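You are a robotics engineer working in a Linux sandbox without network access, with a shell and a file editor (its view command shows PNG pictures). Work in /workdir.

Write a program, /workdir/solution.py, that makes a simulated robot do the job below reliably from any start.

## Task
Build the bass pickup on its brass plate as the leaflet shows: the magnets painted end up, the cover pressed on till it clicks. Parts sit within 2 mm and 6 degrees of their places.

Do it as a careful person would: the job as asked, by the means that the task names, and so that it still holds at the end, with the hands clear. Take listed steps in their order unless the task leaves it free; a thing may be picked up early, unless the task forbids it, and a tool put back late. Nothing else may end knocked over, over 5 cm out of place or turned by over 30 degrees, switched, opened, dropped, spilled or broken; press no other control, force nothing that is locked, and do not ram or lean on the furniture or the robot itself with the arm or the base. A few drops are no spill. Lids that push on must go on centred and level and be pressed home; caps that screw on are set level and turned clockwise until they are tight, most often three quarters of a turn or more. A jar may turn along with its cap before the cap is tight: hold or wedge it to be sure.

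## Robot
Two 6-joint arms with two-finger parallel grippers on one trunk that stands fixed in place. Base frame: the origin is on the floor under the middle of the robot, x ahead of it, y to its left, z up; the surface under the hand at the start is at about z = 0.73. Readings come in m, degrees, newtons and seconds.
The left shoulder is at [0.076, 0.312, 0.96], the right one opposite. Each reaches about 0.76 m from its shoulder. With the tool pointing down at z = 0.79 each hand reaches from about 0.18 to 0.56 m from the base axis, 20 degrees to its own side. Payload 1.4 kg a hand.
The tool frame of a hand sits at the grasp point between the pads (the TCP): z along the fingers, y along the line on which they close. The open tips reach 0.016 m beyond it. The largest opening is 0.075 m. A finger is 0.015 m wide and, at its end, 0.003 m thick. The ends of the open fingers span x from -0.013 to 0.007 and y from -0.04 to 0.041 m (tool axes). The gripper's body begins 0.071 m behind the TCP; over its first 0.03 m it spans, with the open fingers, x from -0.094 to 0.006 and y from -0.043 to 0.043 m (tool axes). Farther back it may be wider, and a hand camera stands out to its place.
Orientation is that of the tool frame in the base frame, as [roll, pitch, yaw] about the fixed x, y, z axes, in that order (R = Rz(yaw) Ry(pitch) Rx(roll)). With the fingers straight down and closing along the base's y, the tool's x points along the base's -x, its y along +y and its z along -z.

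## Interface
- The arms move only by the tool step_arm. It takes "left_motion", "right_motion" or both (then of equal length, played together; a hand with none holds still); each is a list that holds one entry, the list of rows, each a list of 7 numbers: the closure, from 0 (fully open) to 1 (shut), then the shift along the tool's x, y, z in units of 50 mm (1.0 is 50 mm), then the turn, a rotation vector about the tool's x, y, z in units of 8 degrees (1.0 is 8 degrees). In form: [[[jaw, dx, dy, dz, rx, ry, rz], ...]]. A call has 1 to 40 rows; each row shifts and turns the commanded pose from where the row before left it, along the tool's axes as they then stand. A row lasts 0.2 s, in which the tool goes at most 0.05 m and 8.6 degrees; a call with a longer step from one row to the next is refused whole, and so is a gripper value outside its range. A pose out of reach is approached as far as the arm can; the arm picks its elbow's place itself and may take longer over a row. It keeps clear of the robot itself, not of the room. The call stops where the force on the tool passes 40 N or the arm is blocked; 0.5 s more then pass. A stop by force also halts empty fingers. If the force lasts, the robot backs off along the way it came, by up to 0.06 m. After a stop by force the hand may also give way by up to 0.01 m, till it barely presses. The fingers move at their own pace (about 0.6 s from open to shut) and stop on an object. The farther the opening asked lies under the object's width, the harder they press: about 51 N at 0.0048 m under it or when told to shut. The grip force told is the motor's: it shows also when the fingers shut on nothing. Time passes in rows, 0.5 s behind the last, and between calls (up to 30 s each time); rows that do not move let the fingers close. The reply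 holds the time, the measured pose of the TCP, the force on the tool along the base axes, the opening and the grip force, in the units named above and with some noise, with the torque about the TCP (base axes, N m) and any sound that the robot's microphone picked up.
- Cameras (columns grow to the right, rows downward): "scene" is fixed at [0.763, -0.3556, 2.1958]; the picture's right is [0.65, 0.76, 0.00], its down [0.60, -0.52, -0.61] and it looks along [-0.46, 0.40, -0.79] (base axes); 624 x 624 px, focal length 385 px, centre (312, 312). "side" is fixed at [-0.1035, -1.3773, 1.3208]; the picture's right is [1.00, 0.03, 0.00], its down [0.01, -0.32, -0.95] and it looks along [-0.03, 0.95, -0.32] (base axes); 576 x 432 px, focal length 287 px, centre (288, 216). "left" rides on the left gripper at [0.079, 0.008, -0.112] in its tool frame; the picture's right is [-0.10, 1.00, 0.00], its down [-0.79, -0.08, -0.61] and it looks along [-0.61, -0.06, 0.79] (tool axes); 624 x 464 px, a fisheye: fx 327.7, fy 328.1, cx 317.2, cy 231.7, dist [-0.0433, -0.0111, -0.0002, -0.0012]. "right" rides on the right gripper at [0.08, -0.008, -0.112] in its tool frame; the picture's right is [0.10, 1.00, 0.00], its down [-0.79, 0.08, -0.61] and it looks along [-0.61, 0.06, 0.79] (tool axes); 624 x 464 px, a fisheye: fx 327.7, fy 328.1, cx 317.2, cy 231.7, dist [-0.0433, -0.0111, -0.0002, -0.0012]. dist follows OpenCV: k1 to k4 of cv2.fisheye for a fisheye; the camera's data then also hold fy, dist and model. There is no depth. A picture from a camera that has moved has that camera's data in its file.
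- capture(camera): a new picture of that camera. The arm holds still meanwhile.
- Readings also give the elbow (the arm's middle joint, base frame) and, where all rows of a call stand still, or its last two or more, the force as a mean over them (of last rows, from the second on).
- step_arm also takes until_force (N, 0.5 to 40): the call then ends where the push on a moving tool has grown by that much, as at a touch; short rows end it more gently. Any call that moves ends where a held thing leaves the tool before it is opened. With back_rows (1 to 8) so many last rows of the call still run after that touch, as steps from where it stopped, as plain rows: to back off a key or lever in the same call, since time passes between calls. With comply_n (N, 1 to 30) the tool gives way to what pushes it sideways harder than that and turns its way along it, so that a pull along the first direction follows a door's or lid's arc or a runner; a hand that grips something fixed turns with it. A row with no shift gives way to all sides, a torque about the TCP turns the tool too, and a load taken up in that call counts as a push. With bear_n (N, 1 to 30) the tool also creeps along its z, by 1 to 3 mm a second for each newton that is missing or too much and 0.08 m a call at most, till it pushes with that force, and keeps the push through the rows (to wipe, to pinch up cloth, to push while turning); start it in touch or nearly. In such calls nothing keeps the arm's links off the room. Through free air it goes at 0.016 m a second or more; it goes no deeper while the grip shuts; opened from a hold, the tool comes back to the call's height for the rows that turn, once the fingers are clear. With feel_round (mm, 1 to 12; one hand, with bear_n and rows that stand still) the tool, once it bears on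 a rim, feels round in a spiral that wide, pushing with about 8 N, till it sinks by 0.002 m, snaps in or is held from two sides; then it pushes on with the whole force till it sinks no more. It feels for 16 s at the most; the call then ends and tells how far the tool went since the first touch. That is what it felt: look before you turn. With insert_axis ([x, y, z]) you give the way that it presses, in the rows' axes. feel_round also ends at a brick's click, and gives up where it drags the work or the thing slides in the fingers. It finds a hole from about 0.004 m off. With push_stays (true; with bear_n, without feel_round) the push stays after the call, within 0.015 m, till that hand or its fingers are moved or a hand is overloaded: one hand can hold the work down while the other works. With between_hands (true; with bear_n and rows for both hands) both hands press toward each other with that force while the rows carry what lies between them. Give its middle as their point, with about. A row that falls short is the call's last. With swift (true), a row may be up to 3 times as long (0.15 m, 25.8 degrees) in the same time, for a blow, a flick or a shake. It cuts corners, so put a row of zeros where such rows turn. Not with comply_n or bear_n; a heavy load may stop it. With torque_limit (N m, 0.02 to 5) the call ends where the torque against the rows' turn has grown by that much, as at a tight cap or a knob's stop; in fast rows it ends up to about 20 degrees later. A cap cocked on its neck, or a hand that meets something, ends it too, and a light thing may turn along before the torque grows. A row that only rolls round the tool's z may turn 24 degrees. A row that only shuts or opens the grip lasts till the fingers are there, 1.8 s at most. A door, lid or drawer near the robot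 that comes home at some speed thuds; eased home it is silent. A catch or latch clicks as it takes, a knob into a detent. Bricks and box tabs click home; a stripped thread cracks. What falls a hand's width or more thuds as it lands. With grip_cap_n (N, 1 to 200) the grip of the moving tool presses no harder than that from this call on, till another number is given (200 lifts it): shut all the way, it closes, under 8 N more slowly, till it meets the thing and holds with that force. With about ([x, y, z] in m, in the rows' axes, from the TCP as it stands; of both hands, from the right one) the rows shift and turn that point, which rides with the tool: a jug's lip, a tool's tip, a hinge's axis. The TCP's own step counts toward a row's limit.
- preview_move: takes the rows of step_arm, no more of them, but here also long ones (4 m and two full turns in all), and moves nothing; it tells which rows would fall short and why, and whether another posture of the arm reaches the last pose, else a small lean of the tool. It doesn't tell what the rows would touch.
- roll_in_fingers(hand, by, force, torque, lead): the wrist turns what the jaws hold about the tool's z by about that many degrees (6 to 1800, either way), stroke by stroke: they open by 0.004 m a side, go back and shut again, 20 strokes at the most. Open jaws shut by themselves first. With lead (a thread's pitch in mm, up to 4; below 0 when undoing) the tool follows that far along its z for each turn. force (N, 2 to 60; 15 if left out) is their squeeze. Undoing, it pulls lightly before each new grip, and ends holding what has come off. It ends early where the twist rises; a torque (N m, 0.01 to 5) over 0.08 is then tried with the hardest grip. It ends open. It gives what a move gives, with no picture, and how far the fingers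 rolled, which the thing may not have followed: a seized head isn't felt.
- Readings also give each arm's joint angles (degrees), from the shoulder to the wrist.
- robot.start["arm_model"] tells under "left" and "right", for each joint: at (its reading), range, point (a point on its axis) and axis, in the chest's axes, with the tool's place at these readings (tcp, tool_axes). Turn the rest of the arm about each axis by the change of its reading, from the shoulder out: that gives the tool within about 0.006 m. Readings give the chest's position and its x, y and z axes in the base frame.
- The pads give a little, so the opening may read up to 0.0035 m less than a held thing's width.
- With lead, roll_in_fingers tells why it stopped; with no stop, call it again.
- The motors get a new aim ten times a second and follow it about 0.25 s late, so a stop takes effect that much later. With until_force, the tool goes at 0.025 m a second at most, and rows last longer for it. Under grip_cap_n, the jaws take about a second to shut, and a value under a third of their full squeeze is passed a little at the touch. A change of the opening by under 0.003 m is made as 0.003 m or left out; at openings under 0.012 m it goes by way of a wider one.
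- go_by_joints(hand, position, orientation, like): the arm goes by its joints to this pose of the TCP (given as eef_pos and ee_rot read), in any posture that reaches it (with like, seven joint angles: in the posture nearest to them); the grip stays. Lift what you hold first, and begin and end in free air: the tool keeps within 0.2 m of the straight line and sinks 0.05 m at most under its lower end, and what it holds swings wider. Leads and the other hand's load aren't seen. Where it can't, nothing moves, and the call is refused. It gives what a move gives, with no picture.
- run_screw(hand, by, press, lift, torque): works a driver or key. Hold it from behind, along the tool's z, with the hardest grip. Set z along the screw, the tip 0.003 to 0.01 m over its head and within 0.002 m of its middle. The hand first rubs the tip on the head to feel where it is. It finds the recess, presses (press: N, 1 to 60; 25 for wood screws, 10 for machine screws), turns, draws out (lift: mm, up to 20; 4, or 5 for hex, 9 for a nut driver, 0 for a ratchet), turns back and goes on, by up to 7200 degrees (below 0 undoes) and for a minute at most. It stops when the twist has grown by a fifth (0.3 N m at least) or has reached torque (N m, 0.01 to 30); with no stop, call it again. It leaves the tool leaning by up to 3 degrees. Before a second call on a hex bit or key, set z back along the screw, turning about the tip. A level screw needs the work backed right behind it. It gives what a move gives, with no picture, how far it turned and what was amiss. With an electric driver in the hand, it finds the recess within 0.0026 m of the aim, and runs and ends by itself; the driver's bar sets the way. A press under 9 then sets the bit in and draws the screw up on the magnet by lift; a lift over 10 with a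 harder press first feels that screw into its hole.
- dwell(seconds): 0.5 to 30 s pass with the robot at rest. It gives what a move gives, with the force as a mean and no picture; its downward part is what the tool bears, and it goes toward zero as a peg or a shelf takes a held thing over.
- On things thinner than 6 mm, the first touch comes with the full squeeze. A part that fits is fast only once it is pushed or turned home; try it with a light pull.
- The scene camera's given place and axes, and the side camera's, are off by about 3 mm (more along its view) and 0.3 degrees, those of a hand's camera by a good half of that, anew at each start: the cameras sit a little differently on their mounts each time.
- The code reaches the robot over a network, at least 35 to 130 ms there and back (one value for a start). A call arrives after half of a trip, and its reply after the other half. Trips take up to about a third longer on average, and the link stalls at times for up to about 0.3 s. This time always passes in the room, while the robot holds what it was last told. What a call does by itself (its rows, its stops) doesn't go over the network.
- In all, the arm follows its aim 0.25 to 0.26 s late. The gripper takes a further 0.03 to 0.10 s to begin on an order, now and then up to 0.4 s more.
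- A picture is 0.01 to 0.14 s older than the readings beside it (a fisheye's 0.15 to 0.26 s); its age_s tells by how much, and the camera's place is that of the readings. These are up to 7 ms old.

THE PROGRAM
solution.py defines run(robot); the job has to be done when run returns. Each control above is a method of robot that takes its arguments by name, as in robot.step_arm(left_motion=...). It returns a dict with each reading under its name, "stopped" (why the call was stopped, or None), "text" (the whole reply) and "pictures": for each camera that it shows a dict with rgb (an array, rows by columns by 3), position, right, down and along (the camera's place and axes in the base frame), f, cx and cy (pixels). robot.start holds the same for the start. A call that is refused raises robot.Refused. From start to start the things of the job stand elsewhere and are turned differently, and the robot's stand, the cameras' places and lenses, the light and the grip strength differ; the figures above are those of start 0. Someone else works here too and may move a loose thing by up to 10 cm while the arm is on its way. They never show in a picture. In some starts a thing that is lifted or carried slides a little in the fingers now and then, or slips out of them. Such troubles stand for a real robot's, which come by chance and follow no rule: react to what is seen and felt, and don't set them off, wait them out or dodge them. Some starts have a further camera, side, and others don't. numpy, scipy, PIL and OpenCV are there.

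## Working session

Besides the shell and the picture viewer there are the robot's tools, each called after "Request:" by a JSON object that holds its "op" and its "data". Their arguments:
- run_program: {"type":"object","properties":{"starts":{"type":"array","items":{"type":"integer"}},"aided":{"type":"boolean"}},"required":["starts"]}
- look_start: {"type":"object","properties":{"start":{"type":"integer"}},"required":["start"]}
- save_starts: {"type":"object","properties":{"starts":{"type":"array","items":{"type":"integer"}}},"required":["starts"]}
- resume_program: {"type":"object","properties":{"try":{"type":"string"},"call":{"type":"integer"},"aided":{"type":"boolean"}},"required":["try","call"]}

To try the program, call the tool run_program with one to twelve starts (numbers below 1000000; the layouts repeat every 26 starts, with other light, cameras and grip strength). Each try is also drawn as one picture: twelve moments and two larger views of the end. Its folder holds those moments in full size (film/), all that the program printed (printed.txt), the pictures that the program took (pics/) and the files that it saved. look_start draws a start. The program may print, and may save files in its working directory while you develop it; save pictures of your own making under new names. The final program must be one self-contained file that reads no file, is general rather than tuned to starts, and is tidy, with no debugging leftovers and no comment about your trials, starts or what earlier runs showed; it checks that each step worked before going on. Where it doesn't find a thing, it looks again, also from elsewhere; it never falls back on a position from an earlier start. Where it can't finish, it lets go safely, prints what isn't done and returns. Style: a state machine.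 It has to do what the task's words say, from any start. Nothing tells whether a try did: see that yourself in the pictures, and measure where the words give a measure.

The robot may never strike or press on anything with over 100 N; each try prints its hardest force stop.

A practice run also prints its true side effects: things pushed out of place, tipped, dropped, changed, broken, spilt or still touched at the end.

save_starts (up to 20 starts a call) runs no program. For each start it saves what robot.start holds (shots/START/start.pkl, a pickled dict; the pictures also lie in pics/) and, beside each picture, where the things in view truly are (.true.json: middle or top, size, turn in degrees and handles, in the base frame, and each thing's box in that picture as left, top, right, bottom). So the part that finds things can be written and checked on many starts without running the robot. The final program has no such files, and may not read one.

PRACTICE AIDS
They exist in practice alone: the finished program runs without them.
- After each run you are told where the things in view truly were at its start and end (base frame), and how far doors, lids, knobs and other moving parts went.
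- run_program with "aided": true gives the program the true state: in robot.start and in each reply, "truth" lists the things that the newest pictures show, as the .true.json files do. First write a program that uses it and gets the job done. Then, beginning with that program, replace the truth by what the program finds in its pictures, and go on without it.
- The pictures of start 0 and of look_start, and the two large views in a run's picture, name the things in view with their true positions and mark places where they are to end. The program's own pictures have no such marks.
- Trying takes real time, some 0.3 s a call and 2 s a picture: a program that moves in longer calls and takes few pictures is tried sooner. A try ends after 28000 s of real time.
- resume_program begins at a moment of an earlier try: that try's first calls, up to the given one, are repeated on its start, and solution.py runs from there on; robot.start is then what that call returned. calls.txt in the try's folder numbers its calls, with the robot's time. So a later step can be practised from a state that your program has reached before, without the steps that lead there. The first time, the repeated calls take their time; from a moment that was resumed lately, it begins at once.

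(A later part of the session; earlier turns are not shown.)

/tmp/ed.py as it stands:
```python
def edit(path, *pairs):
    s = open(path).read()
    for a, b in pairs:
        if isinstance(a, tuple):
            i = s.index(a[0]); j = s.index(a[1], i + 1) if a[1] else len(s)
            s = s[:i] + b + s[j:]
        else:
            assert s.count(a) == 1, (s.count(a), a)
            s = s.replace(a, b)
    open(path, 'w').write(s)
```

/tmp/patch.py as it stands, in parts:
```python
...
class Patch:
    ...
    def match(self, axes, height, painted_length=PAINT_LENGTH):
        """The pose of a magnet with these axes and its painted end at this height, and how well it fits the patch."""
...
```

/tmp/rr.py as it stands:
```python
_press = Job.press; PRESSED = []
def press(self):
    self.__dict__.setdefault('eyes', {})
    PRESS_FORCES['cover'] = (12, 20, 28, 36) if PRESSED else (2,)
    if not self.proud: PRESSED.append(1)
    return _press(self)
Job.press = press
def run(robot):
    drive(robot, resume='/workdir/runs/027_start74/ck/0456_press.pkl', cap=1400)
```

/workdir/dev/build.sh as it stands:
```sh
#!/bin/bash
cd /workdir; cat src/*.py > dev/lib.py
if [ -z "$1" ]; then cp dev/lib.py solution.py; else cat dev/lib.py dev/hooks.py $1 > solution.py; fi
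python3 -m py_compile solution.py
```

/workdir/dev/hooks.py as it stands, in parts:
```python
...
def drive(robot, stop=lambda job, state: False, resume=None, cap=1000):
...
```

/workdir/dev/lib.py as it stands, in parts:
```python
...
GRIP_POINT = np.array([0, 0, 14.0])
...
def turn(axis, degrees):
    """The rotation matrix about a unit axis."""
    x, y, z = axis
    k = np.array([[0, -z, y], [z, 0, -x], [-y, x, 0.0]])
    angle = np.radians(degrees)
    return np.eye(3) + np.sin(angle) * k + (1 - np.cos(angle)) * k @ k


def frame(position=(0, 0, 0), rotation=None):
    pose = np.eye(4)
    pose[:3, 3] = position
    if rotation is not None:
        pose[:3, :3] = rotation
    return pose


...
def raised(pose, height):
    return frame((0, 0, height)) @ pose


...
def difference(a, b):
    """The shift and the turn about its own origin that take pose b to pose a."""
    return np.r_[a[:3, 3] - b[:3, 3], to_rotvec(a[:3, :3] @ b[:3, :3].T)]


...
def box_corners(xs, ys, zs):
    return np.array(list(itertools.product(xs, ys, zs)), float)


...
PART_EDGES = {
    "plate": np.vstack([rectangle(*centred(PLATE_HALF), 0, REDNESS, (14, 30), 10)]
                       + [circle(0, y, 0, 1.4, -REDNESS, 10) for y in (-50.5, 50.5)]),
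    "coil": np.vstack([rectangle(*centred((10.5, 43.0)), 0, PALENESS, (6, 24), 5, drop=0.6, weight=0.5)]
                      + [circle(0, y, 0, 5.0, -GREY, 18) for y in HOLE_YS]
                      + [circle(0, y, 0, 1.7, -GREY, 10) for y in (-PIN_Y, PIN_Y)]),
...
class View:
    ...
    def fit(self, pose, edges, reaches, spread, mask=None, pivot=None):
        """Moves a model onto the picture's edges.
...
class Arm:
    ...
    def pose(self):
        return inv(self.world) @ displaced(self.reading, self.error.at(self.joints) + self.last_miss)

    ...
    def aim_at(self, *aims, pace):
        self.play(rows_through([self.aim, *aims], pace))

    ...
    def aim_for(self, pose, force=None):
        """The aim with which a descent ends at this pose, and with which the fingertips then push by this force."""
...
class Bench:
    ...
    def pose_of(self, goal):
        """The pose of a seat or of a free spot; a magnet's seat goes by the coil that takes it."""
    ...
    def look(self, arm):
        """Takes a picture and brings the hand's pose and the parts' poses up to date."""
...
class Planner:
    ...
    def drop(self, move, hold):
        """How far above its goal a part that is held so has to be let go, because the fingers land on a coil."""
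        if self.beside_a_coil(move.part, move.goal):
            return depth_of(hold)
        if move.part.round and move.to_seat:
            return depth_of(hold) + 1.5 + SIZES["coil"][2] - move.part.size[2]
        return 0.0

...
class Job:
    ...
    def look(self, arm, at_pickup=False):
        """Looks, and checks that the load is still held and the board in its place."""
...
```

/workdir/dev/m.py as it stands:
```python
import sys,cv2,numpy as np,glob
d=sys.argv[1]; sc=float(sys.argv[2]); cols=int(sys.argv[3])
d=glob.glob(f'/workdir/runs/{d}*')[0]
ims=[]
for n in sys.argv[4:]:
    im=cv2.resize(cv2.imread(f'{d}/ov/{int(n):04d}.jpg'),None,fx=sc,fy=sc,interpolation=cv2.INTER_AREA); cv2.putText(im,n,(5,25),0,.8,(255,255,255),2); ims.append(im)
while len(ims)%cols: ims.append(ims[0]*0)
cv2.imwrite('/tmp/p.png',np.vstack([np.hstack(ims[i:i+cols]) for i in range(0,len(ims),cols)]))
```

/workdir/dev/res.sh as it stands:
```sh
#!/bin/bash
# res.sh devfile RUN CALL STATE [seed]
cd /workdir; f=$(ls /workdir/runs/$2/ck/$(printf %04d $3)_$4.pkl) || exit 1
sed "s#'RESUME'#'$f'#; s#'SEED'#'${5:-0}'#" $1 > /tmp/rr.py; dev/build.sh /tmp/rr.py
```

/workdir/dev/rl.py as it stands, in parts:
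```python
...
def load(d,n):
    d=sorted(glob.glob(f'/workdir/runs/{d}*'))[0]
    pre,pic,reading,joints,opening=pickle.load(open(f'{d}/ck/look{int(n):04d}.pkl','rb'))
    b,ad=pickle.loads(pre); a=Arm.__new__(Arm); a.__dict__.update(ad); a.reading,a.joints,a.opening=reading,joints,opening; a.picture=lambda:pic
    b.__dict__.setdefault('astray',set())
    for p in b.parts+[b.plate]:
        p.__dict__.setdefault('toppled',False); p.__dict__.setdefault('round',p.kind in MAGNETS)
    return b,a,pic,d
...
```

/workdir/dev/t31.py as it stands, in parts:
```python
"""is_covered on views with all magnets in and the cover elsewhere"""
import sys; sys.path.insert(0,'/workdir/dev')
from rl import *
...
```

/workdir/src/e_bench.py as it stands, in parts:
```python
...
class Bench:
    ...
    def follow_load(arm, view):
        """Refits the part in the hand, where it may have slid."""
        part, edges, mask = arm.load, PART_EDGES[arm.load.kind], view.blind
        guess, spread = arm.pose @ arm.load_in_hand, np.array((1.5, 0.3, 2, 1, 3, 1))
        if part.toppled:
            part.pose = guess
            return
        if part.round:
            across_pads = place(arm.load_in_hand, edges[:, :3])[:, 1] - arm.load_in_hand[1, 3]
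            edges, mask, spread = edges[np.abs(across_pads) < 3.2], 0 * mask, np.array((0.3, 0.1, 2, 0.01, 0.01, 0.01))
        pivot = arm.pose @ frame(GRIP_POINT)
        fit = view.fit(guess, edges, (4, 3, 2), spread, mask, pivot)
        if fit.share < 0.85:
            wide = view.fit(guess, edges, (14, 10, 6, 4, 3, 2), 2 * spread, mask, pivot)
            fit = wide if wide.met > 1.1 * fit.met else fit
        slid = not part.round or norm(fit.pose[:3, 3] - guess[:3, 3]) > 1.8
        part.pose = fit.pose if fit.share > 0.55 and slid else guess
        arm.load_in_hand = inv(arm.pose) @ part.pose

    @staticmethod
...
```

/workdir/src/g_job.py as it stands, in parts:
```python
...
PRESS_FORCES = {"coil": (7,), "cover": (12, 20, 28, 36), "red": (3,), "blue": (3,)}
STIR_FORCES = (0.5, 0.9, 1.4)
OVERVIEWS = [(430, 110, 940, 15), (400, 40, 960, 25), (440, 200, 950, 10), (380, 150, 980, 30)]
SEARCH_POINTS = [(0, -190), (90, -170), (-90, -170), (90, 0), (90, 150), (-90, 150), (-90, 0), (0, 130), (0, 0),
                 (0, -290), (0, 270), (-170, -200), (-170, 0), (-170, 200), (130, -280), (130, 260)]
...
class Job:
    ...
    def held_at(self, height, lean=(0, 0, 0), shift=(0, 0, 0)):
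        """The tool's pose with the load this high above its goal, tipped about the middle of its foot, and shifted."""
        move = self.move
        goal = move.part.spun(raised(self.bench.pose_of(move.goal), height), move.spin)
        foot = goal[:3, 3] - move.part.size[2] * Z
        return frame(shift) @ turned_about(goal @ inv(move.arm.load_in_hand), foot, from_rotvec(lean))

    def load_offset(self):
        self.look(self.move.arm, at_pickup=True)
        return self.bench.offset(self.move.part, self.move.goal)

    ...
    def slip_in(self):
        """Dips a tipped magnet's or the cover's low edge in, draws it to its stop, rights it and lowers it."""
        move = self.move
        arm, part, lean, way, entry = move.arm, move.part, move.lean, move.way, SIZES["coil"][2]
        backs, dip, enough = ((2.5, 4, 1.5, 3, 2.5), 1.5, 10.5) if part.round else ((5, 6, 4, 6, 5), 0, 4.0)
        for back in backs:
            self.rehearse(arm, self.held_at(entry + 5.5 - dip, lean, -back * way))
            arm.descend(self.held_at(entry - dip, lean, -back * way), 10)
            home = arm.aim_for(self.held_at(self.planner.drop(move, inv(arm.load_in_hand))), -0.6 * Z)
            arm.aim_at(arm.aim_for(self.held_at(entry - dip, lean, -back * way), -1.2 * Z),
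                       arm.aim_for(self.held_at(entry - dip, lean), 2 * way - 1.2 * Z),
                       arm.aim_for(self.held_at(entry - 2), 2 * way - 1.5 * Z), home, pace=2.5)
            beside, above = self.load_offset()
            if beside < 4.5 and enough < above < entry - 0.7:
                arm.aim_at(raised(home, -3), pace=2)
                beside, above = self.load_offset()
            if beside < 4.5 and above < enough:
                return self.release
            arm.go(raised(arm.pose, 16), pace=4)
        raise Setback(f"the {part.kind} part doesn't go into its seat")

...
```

View /tmp/p.png

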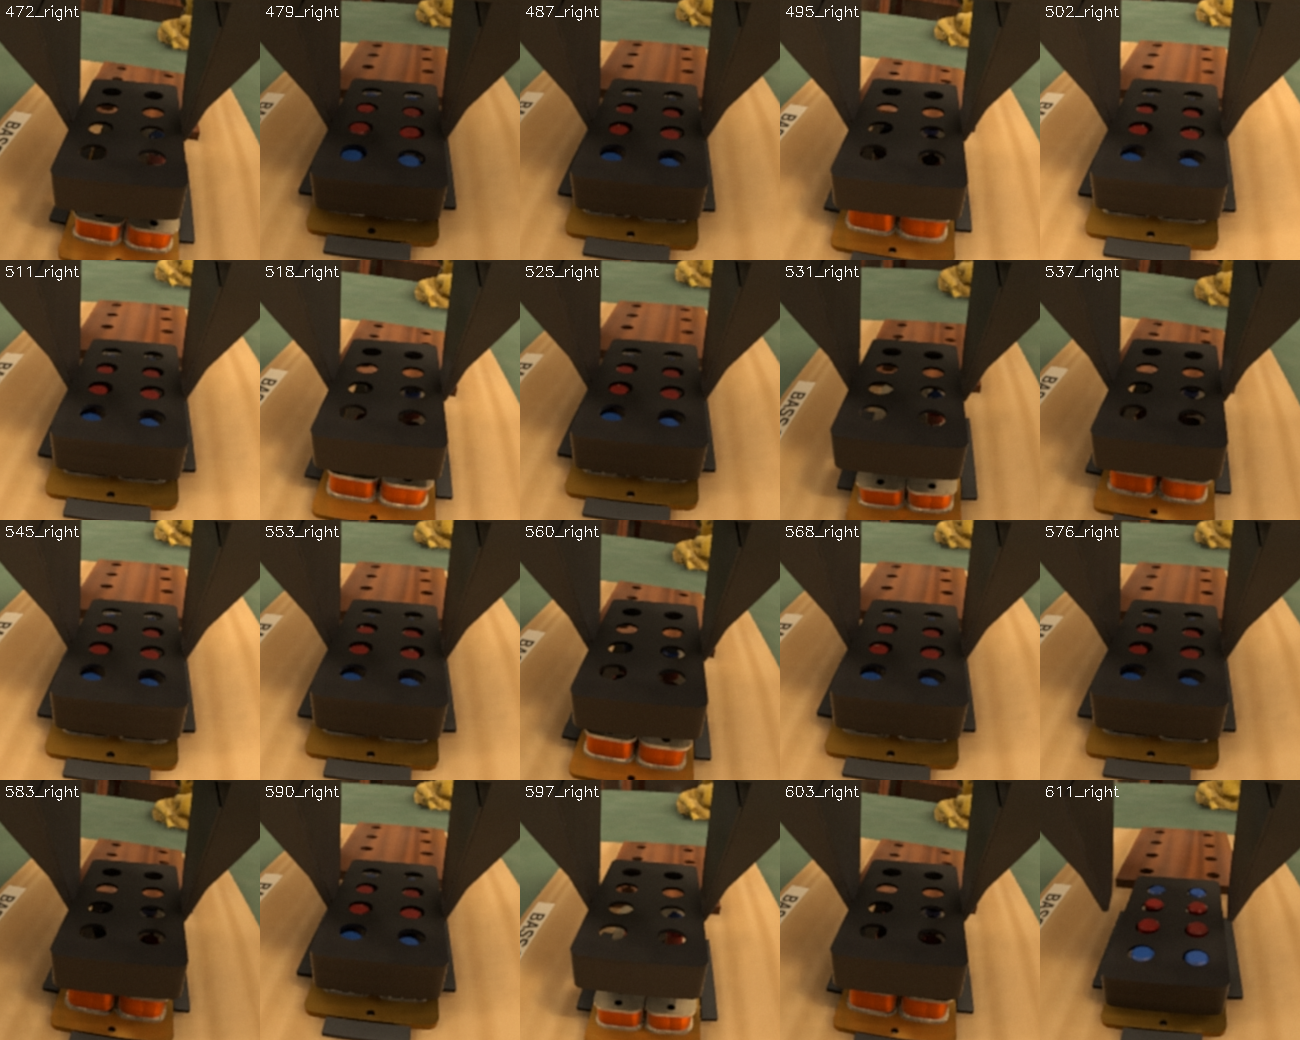

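```bash
cd /workdir && for d in runs/025_* runs/027_*; do echo "$(basename $d) $(grep -E 'STATE.*approach.*cover' $d/log.txt | tail -1 | grep -oE '(left|right)|pitch -?[0-9]+|way.*' | tr '\n' ' ')"; grep "OFF cover" $d/log.txt | sed 's/  OFF cover//' | tr -s ' ' | tr '\n' ';' | cut -c1-420; echo; done
```

```text
025_start55 right pitch -24 way [0.5 0.5 0. ]  
 [0.89 2.15] [ 0.8 -0.09 1.63] t0.6;

025_start56 left pitch 28 way [0.5 0.5 0. ]  
 [2.08 2.25] [-0.08 1.86 2.13] t0.1;

025_start57 left pitch -24 way [0.5 0.5 0. ]  
 [1.17 5.69] [ 1.06 -0.1 5.03] t0.8; [1.46 5.47] [ 1.32 -0.14 4.68] t0.9; [0.75 1.74] [0.58 0.38 1.44] t0.4;

025_start60 right pitch -24 way [0.5 0.5 0. ]  
 [0.79 1.83] [ 0.75 -0.14 1.48] t0.4;

025_start62 right pitch -24 way [0.5 0.5 0. ]  
 [1.77 4.86] [1.31 1.06 4.37] t0.6; [1.19 2.03] [0.82 0.68 1.46] t0.6;

025_start63 right pitch -24 way [0.5 0.5 0. ]  
 [1.13 2.3 ] [ 0.68 -0.74 1.93] t0.4;

025_start64 left pitch 36 way [0.5 0.5 0. ]  
 [1.67 1.91] [0.61 1.55 1.71] t0.2;

025_start65 right pitch -8 way [0.5 0.5 0. ]  
 [1.25 2.14] [0.92 0.76 1.64] t0.6;

025_start67 right pitch 42 way [0.5 0.5 0. ]  
 [0.82 2.14] [ 0.61 -0.26 1.8 ] t0.4;

025_start69 right pitch 42 way [0.5 0.5 0. ]  
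 [1.46 5.37] [1.06 0.44 5.09] t0.3; [1.46 5.44] [1.05 0.33 4.88] t0.7; [1.56 5.42] [1.15 0.51 4.79] t0.7; [0.89 1.88] [0.78 0.2 1.65] t0.3;

025_start70 right pitch 28 way [0.5 0.5 0. ]  
 [1.82 2.87] [-0.08 -1.38 2.38] t0.6;

025_start71 right pitch -24 way [0.5 0.5 0. ]  
 [1.5 5.3] [1.28 0.18 4.8 ] t0.6; [1.84 5.27] [1.3 0.84 4.63] t0.8; [0.48 2.28] [ 0.35 -0.23 1.86] t0.5;

027_start52 right pitch 36 way [0.5 0.5 0. ]  
 [ 1.99 10.42] [ 1.96 -0.08 9.88] t0.6; [ 2.2 10.33] [2.18 0.12 9.75] t0.7; [ 1.87 10.44] [1.67 0.81 9.68] t0.9; [ 2.22 10.28] [2.02 0.82 9.55] t0.9; [ 2.16 10.64] [1.95 0.6 9.8 ] t1.0; [ 2.44 10.52] [2.23 0.7 9.68] t1.0; [ 2.58 10.84] [ 2.38 -0.49 10.12] t0.9; [ 2.59 10.51] [ 2.44 -0.29 9.76] t0.9; [ 1.94 10.27] [1.8 0.41 9.48] t1.0; [ 2.32 10.12] [2.13 0.73 9.26] t1.0; [2.16 5.7 ] [ 1.32 -1.12 5.32] t0.5; [2.08 5.5

027_start59 left pitch -24 way [0.5 0.5 0. ]  

027_start72 

027_start73 right pitch -16 way [0.5 0.5 0. ]  
 [0.31 2.01] [-0.21 -0.22 1.52] t0.6;

027_start74 right pitch -24 way [0.5 0.5 0. ]  
 [2.03 6.21] [1.82 0.69 5.38] t0.9; [2.03 5.76] [1.84 0.74 5.09] t0.8; [2.16 5.92] [2.01 0.59 4.99] t1.1; [2.2 5.89] [2.05 0.61 4.93] t1.2; [1.58 5.57] [1.55 0.09 5.02] t0.6; [1.66 5.6 ] [1.63 0.11 4.94] t0.8; [1.77 5.39] [ 1.62 -0.49 4.82] t0.7; [1.47 2.75] [ 1.36 -0.17 1.98] t0.9;

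027_start75 right pitch 42 way [0.5 0.5 0. ]  
 [1.3 5.34] [0.86 0.78 4.83] t0.6; [1.29 5.19] [0.88 0.81 4.59] t0.7; [1.41 5.14] [1.16 0.7 4.92] t0.3; [1.69 5.19] [1.4 0.89 4.84] t0.4; [1.06 1.61] [0.91 0.32 1.52] t0.1;

027_start76 left pitch 28 way [0.5 0.5 0. ]  
 [1.26 2.2 ] [0.49 0.97 1.76] t0.6;

027_start77 left pitch 36 way [0.5 0.5 0. ]  
 [0.8 1.86] [ 0.67 -0.25 1.53] t0.4;
```

```bash
cd /workdir && python3 - <<'EOF'
import sys; sys.path.insert(0,'/workdir/dev')
from ed import edit
edit('src/g_job.py',
('''        """Dips a tipped magnet's or the cover's low edge in, draws it to its stop, rights it and lowers it."""
''','''        """Dips a tipped magnet's or the cover's low edge in, draws it to its stop, rights it and lowers it.

        Where it catches on the way down, it is nudged toward the middle of its seat.
        """
'''),
('''            home = arm.aim_for(self.held_at(self.planner.drop(move, inv(arm.load_in_hand))), -0.6 * Z)
''','''            lowest = self.held_at(self.planner.drop(move, inv(arm.load_in_hand)))
            home = arm.aim_for(lowest, -0.6 * Z)
'''),
('''            if beside < 4.5 and enough < above < entry - 0.7:
                arm.aim_at(raised(home, -3), pace=2)
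                beside, above = self.load_offset()
''','''            for gain in NUDGE_GAINS:
                if beside < 4.5 and enough < above < entry - 0.7:
                    nudge = np.clip(gain * (self.bench.pose_of(move.goal) - part.pose)[:3, 3], -2.5, 2.5) * (1, 1, 0)
                    arm.aim_at(arm.aim_for(lowest, nudge - 0.6 * Z), raised(home, -3), pace=2)
                    beside, above = self.load_offset()
'''),
('''STIR_FORCES = (0.5, 0.9, 1.4)
''','''STIR_FORCES = (0.5, 0.9, 1.4)
NUDGE_GAINS = (1.0, 1.8)  # newtons for each millimetre off the middle
'''))
EOF
cat > dev/r15.py <<'EOF'
def run(robot):
    drive(robot, resume='RESUME', cap=1400, stop=lambda job, state: state.__name__ in ('press', 'recover'))
EOF
for r in 027_start74 027_start52 027_start75 025_start69 025_start71 025_start57; do echo $r $(ls runs/$r/ck | grep slip_in | tail -3); done; dev/res.sh dev/r15.py 027_start74 409 slip_in
```

```text
027_start74 0290_slip_in.pkl 0321_slip_in.pkl 0409_slip_in.pkl
027_start52 0369_slip_in.pkl 0466_slip_in.pkl 0559_slip_in.pkl
027_start75 0331_slip_in.pkl 0363_slip_in.pkl 0451_slip_in.pkl
025_start69 0334_slip_in.pkl 0365_slip_in.pkl 0402_slip_in.pkl
025_start71 0306_slip_in.pkl 0338_slip_in.pkl 0375_slip_in.pkl
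025_start57 0298_slip_in.pkl 0329_slip_in.pkl 0365_slip_in.pkl
```

Request:
{"op": "resume_program", "data": {"try": "027_start74", "call": 409, "aided": true}}

```text
start 74: the program ran to its end; ended at 634 s after 14 calls; force stops 0; side effects: none; picture: runs/032_start74/film.png
truly, at the start (base frame, m): wound coil middle [0.638, -0.033, 0.746], turned 45.0 degrees; wound coil middle [0.517, -0.114, 0.746], turned 86.0 degrees; red pole magnet middle [0.526, 0.115, 0.749], turned -90.0 degrees; blue pole magnet middle [0.526, 0.179, 0.748], turned -90.0 degrees; red pole magnet middle [0.526, 0.147, 0.749], turned -90.0 degrees; black pickup cover middle [0.498, -0.223, 0.745], turned -77.0 degrees; brass pickup plate middle [0.55, 0.0, 0.743], turned -90.0 degrees; pickup kit board middle [0.55, 0.0, 0.738], turned -90.0 degrees
truly, at the end (base frame, m): wound coil middle [0.558, 0.003, 0.749], turned 90.0 degrees; wound coil middle [0.536, 0.003, 0.749], turned 90.0 degrees; blue pole magnet middle [0.536, 0.031, 0.751], turned -111.0 degrees; red pole magnet middle [0.536, 0.012, 0.752], turned -111.0 degrees; red pole magnet middle [0.558, -0.007, 0.752], turned -85.0 degrees; blue pole magnet middle [0.559, 0.031, 0.751], turned -102.0 degrees; blue pole magnet middle [0.536, -0.026, 0.751], turned -86.0 degrees; red pole magnet middle [0.536, -0.007, 0.752], turned -93.0 degrees; red pole magnet middle [0.558, 0.012, 0.752], turned -91.0 degrees; blue pole magnet middle [0.558, -0.026, 0.751], turned -91.0 degrees; black pickup cover middle [0.547, 0.002, 0.751], turned 90.0 degrees; brass pickup plate middle [0.547, 0.002, 0.743], turned -90.0 degrees; pickup kit board middle [0.547, 0.002, 0.738], turned -90.0 degrees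; pickup leaflet middle [0.829, 0.048, 0.863], turned -96.0 degrees; yellow band t-shirt middle [0.655, 0.464, 0.765], its own corners (two of the hem, then the upper outer ends) [[0.65, 0.383, 0.732], [0.632, 0.459, 0.731], [0.753, 0.48, 0.731], [0.582, 0.403, 0.733]], the middle of its top edge [0.708, 0.556, 0.732], 17% lying open; orange cloth middle [0.719, -0.414, 0.749], its own corners [[0.625, -0.448, 0.731], [0.696, -0.493, 0.731], [0.746, -0.379, 0.753], [0.67, -0.387, 0.731]], 22% lying open
```

```bash
cd /workdir && grep -E "STATE|OFF|TEXT|Error" runs/032_start74/log.txt | cut -c1-160; grep -n "STATE" runs/027_start52/log.txt | tail -16 | cut -c1-120
```

```text
STATE 409 t0 slip_in 
  OFF cover [1.84 5.99] [1.79 0.15 5.46] t0.6
  OFF cover [1.12 2.8 ] [ 1.08 -0.04  1.9 ] t1.1
STATE 419 t630 release 
STATE 423 t634 choose 
379:STATE 523 t794 place_anew 
381:STATE 525 t796 carry 
384:STATE 530 t800 set_down 
387:STATE 534 t808 release 
390:STATE 538 t811 choose 
392:STATE 538 t811 approach right cover(0.2 -129.5 15.9 y-0.1 t0.0) pitch 36 open 63 spin 0 way [0.5 0.5 0. ] 
396:STATE 546 t821 surround 
399:STATE 549 t825 grasp 
402:STATE 553 t829 carry 
405:STATE 559 t835 slip_in 
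418:STATE 580 t867 release 
421:STATE 584 t871 choose 
423:STATE 584 t871 press 
432:STATE 597 t901 choose 
434:STATE 597 t901 finish !! 0 the cover part doesn't go into its seat
436:STATE 598 t905 report 
```

```bash
cd /workdir && dev/res.sh dev/r15.py 027_start52 466 slip_in
```

```text
(no output)
```

Request:
{"op": "resume_program", "data": {"try": "027_start52", "call": 466, "aided": true}}

```text
start 52: the program ran to its end; ended at 838 s after 70 calls; force stops 0; side effects: wj pickup cover is still touched; picture: runs/033_start52/film.png
truly, at the start (base frame, m): wound coil middle [0.458, 0.086, 0.746], turned -101.0 degrees; wound coil middle [0.461, -0.276, 0.744], turned -76.0 degrees; red pole magnet middle [0.526, 0.065, 0.749], turned -90.0 degrees; red pole magnet middle [0.526, 0.097, 0.749], turned -90.0 degrees; black pickup cover middle [0.542, -0.277, 0.744], turned 177.0 degrees; brass pickup plate middle [0.55, -0.05, 0.743], turned -90.0 degrees; pickup kit board middle [0.55, -0.05, 0.738], turned -90.0 degrees
truly, at the end (base frame, m): wound coil middle [0.558, -0.05, 0.749], turned -90.0 degrees; wound coil middle [0.536, -0.05, 0.749], turned 90.0 degrees; red pole magnet middle [0.558, -0.059, 0.752], turned -88.0 degrees; red pole magnet middle [0.536, -0.06, 0.752], turned -85.0 degrees; red pole magnet middle [0.559, -0.04, 0.752], turned -80.0 degrees; blue pole magnet middle [0.558, -0.079, 0.751], turned 31.0 degrees; black pickup cover middle [0.547, -0.05, 0.755], turned -90.0 degrees; brass pickup plate middle [0.547, -0.05, 0.743], turned -90.0 degrees; pickup kit board middle [0.547, -0.051, 0.738], turned -90.0 degrees; pickup leaflet middle [0.834, 0.029, 0.863], turned -92.0 degrees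; yellow band t-shirt middle [0.655, 0.414, 0.765], its own corners (two of the hem, then the upper outer ends) [[0.65, 0.333, 0.732], [0.632, 0.409, 0.731], [0.753, 0.43, 0.731], [0.582, 0.353, 0.733]], the middle of its top edge [0.708, 0.506, 0.732], 17% lying open; orange cloth middle [0.719, -0.464, 0.749], its own corners [[0.625, -0.498, 0.731], [0.696, -0.543, 0.731], [0.746, -0.429, 0.753], [0.67, -0.437, 0.731]], 22% lying open
Setback: the cover part doesn't go into its seat.
```

```bash
cd /workdir && grep -E "STATE|OFF|TEXT|Error|load" runs/033_start52/log.txt | cut -c1-220; dev/res.sh dev/r15.py 027_start75 451 slip_in
```

```text
STATE 466 t0 slip_in 
 look 469 r ok corr [-0.24  1.47  0.79 -0.11 -0.03  0.1 ] op 48.0 board:216/216,216/216 cover:57/177,53/178 load cover(-2.9 1.3 45.0 y0.7 t5.6) [-0.37  0.   13.09] 
 look 473 r ok corr [-0.23  0.76  1.34  0.01 -0.06 -0.04] op 48.0 board:228/258,..83..,229/258 cover:45/178,56/181 load cover(1.6 0.8 28.4 y0.0 t0.9) [-0.37  0.   13.09] 
  OFF cover [ 2.19 10.66] [2.04 0.68 9.84] t0.9
 look 476 r ok corr [ 0.44 -0.79 -0.21  0.07  0.01 -0.17] op 48.0 board:214/233,215/234 cover:42/176,52/180 load cover(1.6 1.1 28.0 y-0.2 t1.4) [-0.37  0.   13.09] 
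  OFF cover [ 2.43 10.57] [2.02 0.99 9.38] t1.4
 look 479 r ok corr [-0.89  1.47 -0.25 -0.04 -0.04  0.1 ] op 48.0 board:211/230,212/231 cover:48/176,54/179 load cover(1.4 1.2 28.0 y-0.1 t1.4) [-0.37  0.   13.09] 
  OFF cover [ 2.25 10.63] [1.91 1.08 9.42] t1.4
 look 483 r ok corr [-0.11  1.16 -0.47 -0.13  0.02  0.18] op 48.0 board:224/224,223/224 cover:41/176,63/175 load cover(-5.0 -1.2 38.5 y0.2 t5.0) [-0.37  0.   13.09] 
 look 487 r ok corr [ 0.55 -0.31  0.61  0.1  -0.05 -0.17] op 48.0 board:220/255,..83..,218/254 cover:42/177,49/180 load cover(1.2 0.1 28.2 y0.0 t0.8) [-0.37  0.   13.09] 
  OFF cover [ 1.75 10.29] [ 1.71 -0.    9.57] t0.8
 look 490 r ok corr [ 0.52 -0.53  0.08  0.04 -0.06 -0.01] op 48.0 board:228/257,230/257 cover:44/176,47/180 load cover(1.7 0.4 27.0 y0.1 t1.1) [-0.37  0.   13.09] 
  OFF cover [2.26 9.45] [2.17 0.29 8.45] t1.1
 look 493 r ok corr [ 0.29 -0.27  0.22 -0.03 -0.11 -0.06] op 48.0 board:228/256,227/256 cover:44/176,45/180 load cover(1.8 0.8 26.9 y0.0 t1.3) [-0.37  0.   13.09] 
  OFF cover [2.4  9.46] [2.28 0.69 8.27] t1.3
 look 497 r ok corr [-0.24  0.48  0.23 -0.07  0.03  0.15] op 48.0 board:221/222,221/223 cover:47/176,58/176 load cover(-5.1 -1.9 39.3 y0.4 t5.1) [-0.37  0.   13.09] 
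 look 501 r ok corr [ 0.21  0.34 -0.01  0.05 -0.14  0.06] op 48.0 board:221/255,..83..,224/256 cover:41/177,57/183 load cover(1.1 0.5 27.0 y0.2 t1.2) [-0.37  0.   13.09] 
  OFF cover [1.81 9.5 ] [1.56 0.41 8.43] t1.2
 look 504 r ok corr [ 0.18 -0.89  0.46  0.01  0.02 -0.03] op 48.0 board:228/258,226/258 cover:46/178,64/183 load cover(1.8 0.9 27.0 y0.1 t1.2) [-0.37  0.   13.09] 
  OFF cover [2.52 9.47] [2.27 0.8  8.37] t1.2
 look 507 r ok corr [ 0.2  -0.24 -0.27  0.04  0.01 -0.  ] op 48.0 board:220/241,221/241 cover:56/177,58/182 load cover(1.8 1.1 26.9 y0.3 t1.5) [-0.37  0.   13.09] 
  OFF cover [2.74 9.69] [2.31 0.95 8.34] t1.5
 look 511 r ok corr [-0.05  0.17 -0.83 -0.08  0.05  0.09] op 48.0 board:214/215,215/215 cover:53/177,61/176 load cover(-3.6 -3.7 37.5 y0.2 t5.3) [-0.37  0.   13.09] 
 look 515 r ok corr [ 0.16 -0.33  0.12  0.09  0.04 -0.16] op 48.0 board:218/245,..83..,217/242 cover:55/177,54/177 load cover(1.7 0.6 28.5 y0.0 t1.0) [-0.37  0.   13.09] 
  OFF cover [ 2.22 10.71] [2.15 0.48 9.9 ] t1.0
 look 518 r ok corr [ 0.49 -0.29  0.79  0.02 -0.14 -0.03] op 48.0 board:213/231,212/230 cover:46/177,47/179 load cover(1.6 0.9 28.3 y-0.2 t1.4) [-0.37  0.   13.09] 
  OFF cover [ 2.3  10.94] [2.04 0.74 9.75] t1.4
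 look 521 r ok corr [ 0.43 -0.37  0.08  0.02 -0.04 -0.01] op 48.0 board:215/231,215/231 cover:29/177,55/181 load cover(1.6 1.0 28.3 y-0.1 t1.4) [-0.37  0.   13.09] 
  OFF cover [ 2.38 10.86] [2.09 0.88 9.68] t1.4
 look 525 r ok corr [-0.39  0.58 -0.78  0.03  0.    0.11] op 48.0 board:219/220,219/220 cover:42/177,60/176 load cover(-5.6 -3.5 37.3 y0.3 t4.9) [-0.37  0.   13.09] 
 look 529 r ok corr [ 0.3  -0.28  0.16 -0.06  0.02 -0.17] op 48.0 board:232/260,..83..,231/261 cover:45/176,42/178 load cover(1.2 -0.4 28.4 y-0.4 t0.9) [-0.37  0.   13.09] 
  OFF cover [ 2.09 10.6 ] [ 1.68 -0.56  9.84] t0.9
 look 532 r ok corr [ 0.12 -0.03  0.68  0.1  -0.03 -0.03] op 48.0 board:212/233,213/233 cover:40/177,67/180 load cover(1.4 0.2 28.0 y-0.1 t1.3) [-0.37  0.   13.09] 
  OFF cover [ 1.89 10.47] [1.82 0.1  9.45] t1.3
 look 535 r ok corr [ 0.17 -0.14 -0.04 -0.02  0.    0.1 ] op 48.0 board:213/230,212/229 cover:35/176,68/180 load cover(1.1 0.5 27.9 y-0.1 t1.5) [-0.37  0.   13.09] 
  OFF cover [ 1.74 10.52] [1.61 0.39 9.25] t1.5
```

Request:
{"op": "resume_program", "data": {"try": "027_start75", "call": 451, "aided": true}}

```text
start 75: the program ran to its end; ended at 747 s after 14 calls; force stops 0; side effects: none; picture: runs/034_start75/film.png
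truly, at the start (base frame, m): wound coil middle [0.591, -0.173, 0.741], turned 11.0 degrees; wound coil middle [0.46, -0.174, 0.737], turned 178.0 degrees; blue pole magnet middle [0.524, 0.197, 0.748], turned -90.0 degrees; red pole magnet middle [0.524, 0.229, 0.749], turned -90.0 degrees; red pole magnet middle [0.476, 0.165, 0.749], turned -90.0 degrees; blue pole magnet middle [0.476, 0.229, 0.748], turned -90.0 degrees; red pole magnet middle [0.524, 0.133, 0.749], turned -90.0 degrees; red pole magnet middle [0.476, 0.197, 0.749], turned -90.0 degrees; blue pole magnet middle [0.476, 0.133, 0.748], turned -90.0 degrees; black pickup cover middle [0.464, -0.079, 0.747], turned 0.0 degrees; brass pickup plate middle [0.5, 0.05, 0.743], turned -90.0 degrees; pickup kit board middle [0.5, 0.05, 0.738], turned -90.0 degrees
truly, at the end (base frame, m): wound coil middle [0.513, 0.052, 0.749], turned 90.0 degrees; wound coil middle [0.491, 0.052, 0.749], turned -90.0 degrees; blue pole magnet middle [0.49, 0.081, 0.751], turned 109.0 degrees; red pole magnet middle [0.49, 0.062, 0.752], turned -109.0 degrees; red pole magnet middle [0.513, 0.042, 0.752], turned -88.0 degrees; blue pole magnet middle [0.513, 0.08, 0.751], turned 95.0 degrees; blue pole magnet middle [0.49, 0.023, 0.751], turned -109.0 degrees; red pole magnet middle [0.49, 0.043, 0.752], turned -102.0 degrees; red pole magnet middle [0.513, 0.061, 0.752], turned 116.0 degrees; blue pole magnet middle [0.513, 0.023, 0.751], turned -89.0 degrees; black pickup cover middle [0.501, 0.052, 0.751], turned 90.0 degrees; brass pickup plate middle [0.501, 0.052, 0.743], turned -90.0 degrees; pickup kit board middle [0.501, 0.051, 0.738], turned -90.0 degrees; pickup leaflet middle [0.787, 0.077, 0.863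], turned -84.0 degrees; yellow band t-shirt middle [0.605, 0.514, 0.765], its own corners (two of the hem, then the upper outer ends) [[0.6, 0.433, 0.732], [0.582, 0.509, 0.731], [0.703, 0.53, 0.731], [0.532, 0.453, 0.733]], the middle of its top edge [0.658, 0.606, 0.732], 17% lying open; orange cloth middle [0.669, -0.364, 0.749], its own corners [[0.575, -0.398, 0.731], [0.646, -0.443, 0.731], [0.696, -0.329, 0.753], [0.62, -0.337, 0.731]], 22% lying open
```

```bash
cd /workdir && grep -E "STATE|OFF|TEXT|Error" runs/034_start75/log.txt | cut -c1-160
```

```text
STATE 451 t0 slip_in 
  OFF cover [1.46 5.11] [0.97 0.95 4.83] t0.3
  OFF cover [0.6  2.19] [0.14 0.49 1.64] t0.6
STATE 461 t742 release 
STATE 465 t746 choose 
```

```bash
cd /workdir && grep -E "STATE|look" runs/027_start52/log.txt | awk '$2>=440 && $2<=470' | cut -c1-230; python3 dev/m.py 027_start52 0.5 2 456 459 463 473
```

```text
 look 441 r ok corr [-1.5   0.66 -0.52  0.   -0.    0.12] op 74.6 board:214/252,..83..,214/252 plate:38/79 coil:33/64,65/80  
STATE 441 t673 choose 
STATE 441 t673 approach right cover(21.9 -32.8 24.9 y-21.5 t28.9) pitch 42 open 63 spin 0 way [0.5 0.5 0. ] 
 look 445 r ok corr [-0.7  -0.65  0.01  0.02 -0.09  0.02] op 62.6 board:281/310,..83..,281/310 cover:184/204  
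 look 448 r ok corr [ 0.25  0.46  0.02 -0.02  0.08  0.03] op 62.6 board:269/293,266/292 cover:180/204  
STATE 448 t690 surround 
 look 451 r ok corr [ 0.08  0.29  0.24  0.03 -0.09  0.04] op 62.6 board:255/270,256/270 cover:172/197  
STATE 451 t694 grasp 
 look 454 r ok corr [-0.75  0.16 -0.95 -0.1   0.21 -0.04] op 49.9 board:256/268,256/267 cover:52/176,..34..,41/175  
 look 459 r ok corr [-0.01 -0.63 -0.19 -0.01  0.02 -0.06] op 49.3 board:257/271,257/271 cover:58/178,..34..,44/178  
STATE 460 t704 carry 
 look 463 r ok corr [-0.33  0.15 -0.63  0.05  0.08  0.04] op 49.3 board:242/254,241/254 cover:40/178,49/182 plate:30/45 load cover(18.3 -33.4 56.4 y-21.4 t17.4) [-0.37  0.   13.09] 
 look 466 r ok corr [ 1.32 -1.08 -0.77  0.    0.08 -0.12] op 48.0 board:226/226,226/227 cover:58/177,55/176 load cover(-1.3 0.8 44.3 y-0.5 t0.8) [-0.37  0.   13.09] 
STATE 466 t709 slip_in 
 look 469 r ok corr [-0.57  2.48  1.42 -0.05 -0.02  0.19] op 48.0 board:215/215,215/215 cover:57/177,55/178 load cover(-2.9 1.5 45.1 y0.6 t5.7) [-0.37  0.   13.09] [ WARN:0@0.009] global loadsave.cpp:275 findDecoder imread_('/workdir/runs/027_start52/ov/0456.jpg'): can't open/read file: check file path/integrity
Traceback (most recent call last):
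  File "/workdir/dev/m.py", line 6, in <module>
    im=cv2.resize(cv2.imread(f'{d}/ov/{int(n):04d}.jpg'),None,fx=sc,fy=sc,interpolation=cv2.INTER_AREA); cv2.putText(im,n,(5,25),0,.8,(255,255,255),2); ims.append(im)
cv2.error: OpenCV(4.12.0) /io/opencv/modules/imgproc/src/resize.cpp:4208: error: (-215:Assertion failed) !ssize.empty() in function 'resize'
```

View /tmp/p.png

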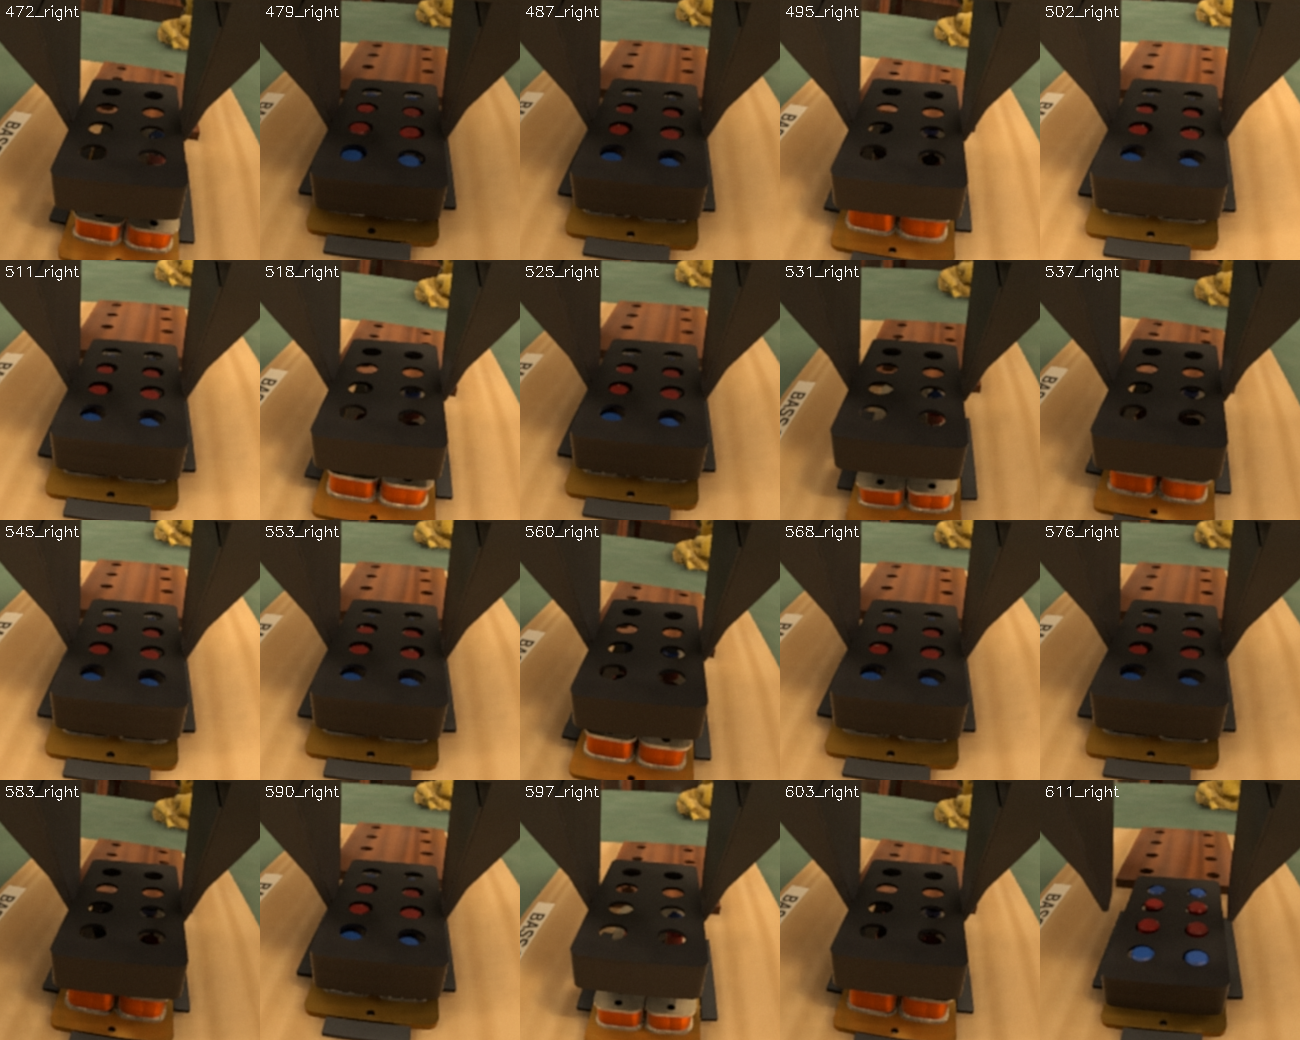

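```bash
cd /workdir && python3 - <<'EOF'
import cv2,numpy as np
ims=[]
for n in (451,454,459,463,466,473):
    im=cv2.imread('/workdir/runs/027_start52/ov/%04d.jpg'%n)[300:800,400:850].copy(); cv2.putText(im,str(n),(5,25),0,.8,(255,255,255),2); ims.append(im)
cv2.imwrite('/tmp/p.png',np.vstack([np.hstack(ims[:3]),np.hstack(ims[3:])]))
EOF
```

```text
(no output)
```

View /tmp/p.png

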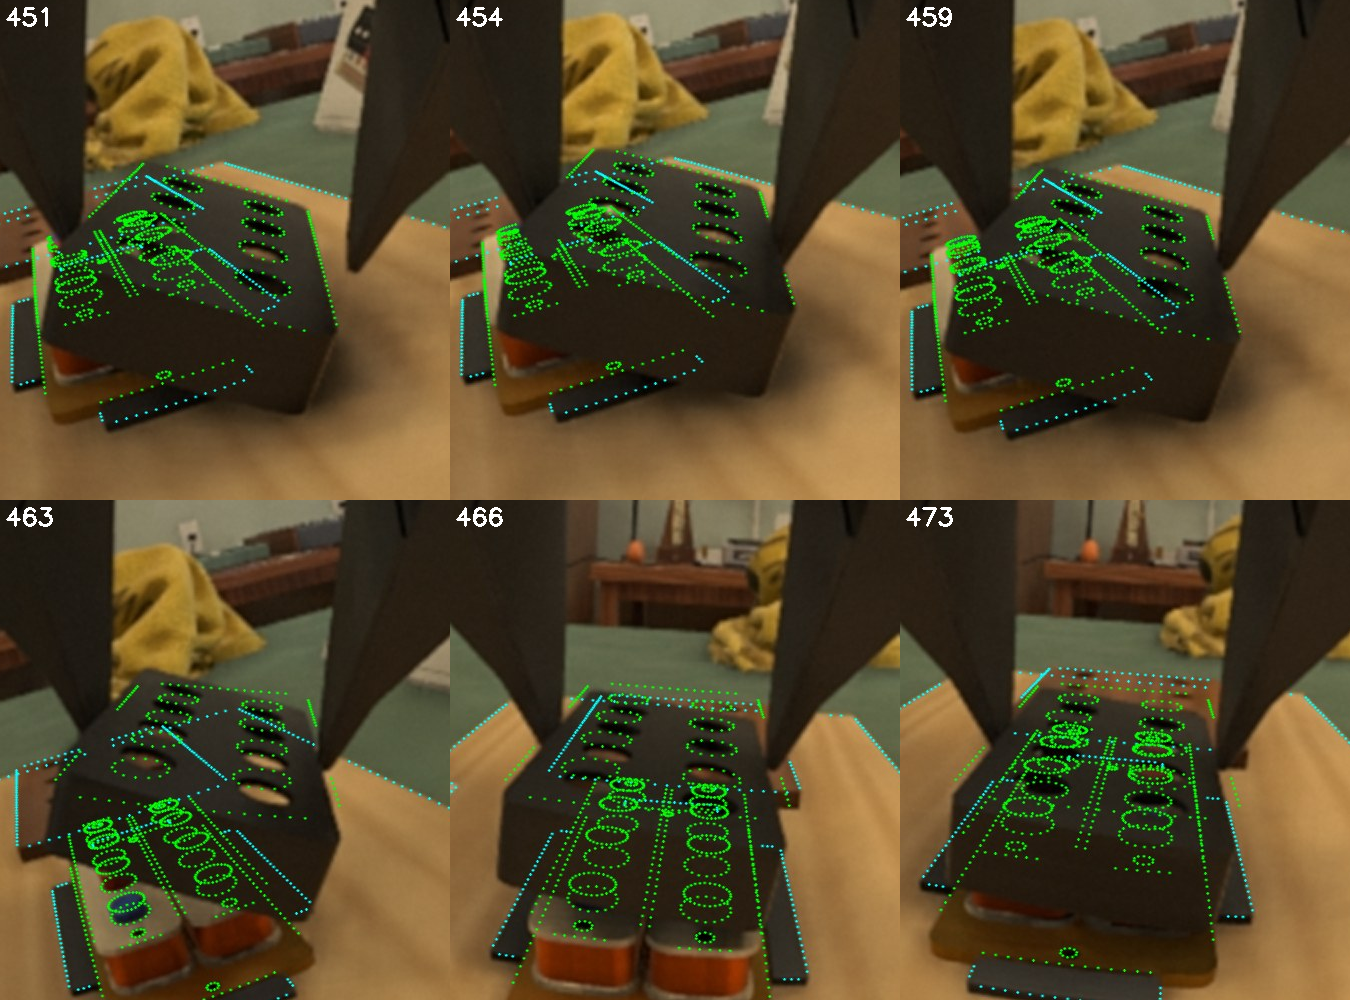

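```bash
cd /workdir && cat > dev/t32.py <<'EOF'
import sys; sys.path.insert(0,'/workdir/dev')
from rl import *
for arg in sys.argv[1:]:
    run,n=arg.split(':'); b,a,pic,d=load(run,n); ih=a.load_in_hand.copy(); v=b.look(a)
    guess=a.pose@ih; pivot=a.pose@frame(GRIP_POINT); edges=PART_EDGES[a.load.kind]; spread=np.array((1.5,0.3,2,1,3,1))
    res=[]
    for dz,dy,pitch in itertools.product((0,-4,-8),(0,-5,5),(0,-8,8)):
        st=guess@frame((0,dy,dz),turn(X,pitch))
        f=v.fit(st,edges,(8,6,4,3,2),2*spread,v.blind,pivot); res.append((f.met,f.share,dz,dy,pitch,difference(inv(guess)@f.pose,np.eye(4))))
    res.sort(key=lambda r:-r[0])
    for r in res[:4]: print(arg,r[0],'%.2f'%r[1],r[2:5],r[5])
EOF
python3 dev/t32.py 027_start52:463 027_start52:466 027_start52:469 027_start52:473
```

```text
027_start52:463 83 0.46 (0, 5, 0) [-0.78  3.55  0.49  0.34  4.66  0.36]
027_start52:463 63 0.35 (0, -5, 0) [-0.56 -5.11 -0.15  1.    4.55  0.7 ]
027_start52:463 56 0.32 (0, -5, -8) [-0.47 -3.65 -0.33 -5.45  0.76 -0.49]
027_start52:463 56 0.32 (-4, 5, -8) [ 0.14  4.77 -4.53 -8.83 -0.53 -3.13]
027_start52:466 160 0.86 (-4, 0, 0) [ 0.15  0.36 -4.22 -0.62  5.95  0.07]
027_start52:466 92 0.50 (-8, 5, 0) [-0.55 -1.59 -4.11 -0.71  3.01  0.17]
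027_start52:466 82 0.44 (-4, 5, 0) [-0.99  1.81 -3.6  -0.46  0.89  0.12]
027_start52:466 72 0.41 (0, -5, 0) [ 0.69 -4.49 -1.07 -2.19 -0.01  1.52]
027_start52:469 161 0.87 (-4, 0, 0) [ 0.13  0.22 -4.18 -0.65  5.91  0.12]
027_start52:469 83 0.45 (-4, 5, 0) [-0.68  2.04 -3.92 -0.66  2.22  0.1 ]
027_start52:469 80 0.43 (-4, -5, 0) [-0.98 -7.71 -3.44 -0.42  0.61  0.11]
027_start52:469 72 0.41 (0, -5, 0) [ 0.11 -2.14 -1.75 -1.68 -0.3   0.91]
027_start52:473 153 0.83 (-4, 0, 0) [ 0.09 -0.05 -3.89  0.29  5.44  0.09]
027_start52:473 151 0.82 (-4, 5, 0) [ 0.08  0.05 -3.91  0.27  5.42  0.09]
027_start52:473 99 0.54 (-4, -5, 0) [-0.71 -3.29 -3.65  0.15  1.5   0.06]
027_start52:473 70 0.36 (-8, 5, 0) [ 0.05  2.22 -6.63  1.66 -0.38  0.59]
```

```bash
cd /workdir && python3 - <<'EOF'
import sys; sys.path.insert(0,'/workdir/dev')
from ed import edit
edit('src/e_bench.py',
('''            fit = wide if wide.met > 1.1 * fit.met else fit
''','''            fit = wide if wide.met > 1.1 * fit.met else fit
        for slide in box_corners([0], (0, 5, -5), (0, -4)) if fit.share < 0.55 and not part.round else ():
            farther = view.fit(guess @ frame(slide), edges, (8, 6, 4, 3, 2), 2 * spread, mask, pivot)
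            fit = farther if farther.share > max(fit.share, 0.75) else fit
'''))
EOF
dev/build.sh; python3 dev/rl.py 027_start52 463 466 469 473 | cut -c1-200; cat > dev/t33.py <<'EOF'
"""held coil/cover: fit now against the logged one"""
import sys,re; sys.path.insert(0,'/workdir/dev')
from rl import *
tot=0
for d in sorted(glob.glob('/workdir/runs/025_*')+glob.glob('/workdir/runs/027_*')+glob.glob('/workdir/runs/028_*')):
    for l in open(d+'/log.txt'):
        m=re.match(r' look (\d+) .* load (coil|cover)\(([-\d.]+) ([-\d.]+) ([-\d.]+)',l)
        if not m: continue
        fits=re.findall(r'(\d+)/(\d+)',l.split(m[2]+':')[1].split()[0])
        if int(fits[0][0])>0.55*int(fits[0][1]): continue
        b,a,pic,_=load(os.path.basename(d),m[1]); b.look(a); tot+=1
        e=a.load.pose[:3,3]-np.array([float(x) for x in m.groups()[2:]])
        if norm(e)>0.7: print(os.path.basename(d),m[1],m[2],e)
print(tot)
EOF
python3 dev/t33.py
```

```text
463 r True [-0.21  0.14 -0.46  0.    0.01 -0.02] board:242/254,241/254 cover:40/178,..8..,52/185 plate:30/45  cover(18.3 -33.4 56.4 y-21.4 t17.4) 0.1s
466 r True [ 1.51 -0.96 -0.17  0.    0.01 -0.09] board:226/226,226/227 cover:58/177,..8..,71/185  cover(-1.2 1.2 40.0 y-0.4 t6.7) 0.1s
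469 r True [-0.55  2.19  1.05 -0.04 -0.01  0.19] board:215/215,215/215 cover:57/177,..8..,80/186  cover(-2.3 1.9 40.9 y0.6 t1.4) 0.1s
473 r True [ 0.78 -1.21  1.15  0.02 -0.07 -0.18] board:229/256,..83..,230/256 cover:57/177,..8..,99/185  cover(1.6 0.0 24.6 y0.1 t5.5) 0.7s
027_start52 466 cover [ 0.08  0.38 -4.26]
027_start52 469 cover [ 0.57  0.35 -4.16]
027_start52 473 cover [ 0.09 -0.06 -3.9 ]
027_start52 476 cover [ 0.07  0.15 -4.  ]
027_start52 480 cover [ 0.43  0.23 -3.97]
027_start52 484 cover [ 0.07  0.21 -4.02]
027_start52 487 cover [ 0.    0.31 -4.08]
027_start52 491 cover [ 0.42  0.05 -3.95]
027_start52 495 cover [ 0.04  0.37 -4.01]
027_start52 498 cover [ 0.03  0.35 -4.04]
027_start52 502 cover [ 0.39  0.29 -4.02]
027_start52 513 cover [ 0.39  0.13 -3.82]
027_start52 517 cover [ 0.08  0.35 -4.05]
027_start52 520 cover [ 0.02  0.5  -4.12]
027_start52 525 cover [-0.07  0.06 -4.05]
027_start52 527 cover [-0.02  0.08 -4.05]
027_start52 530 cover [ 0.1  -0.33 -4.  ]
027_start52 533 cover [ 0.16 -0.02 -4.01]
46
```

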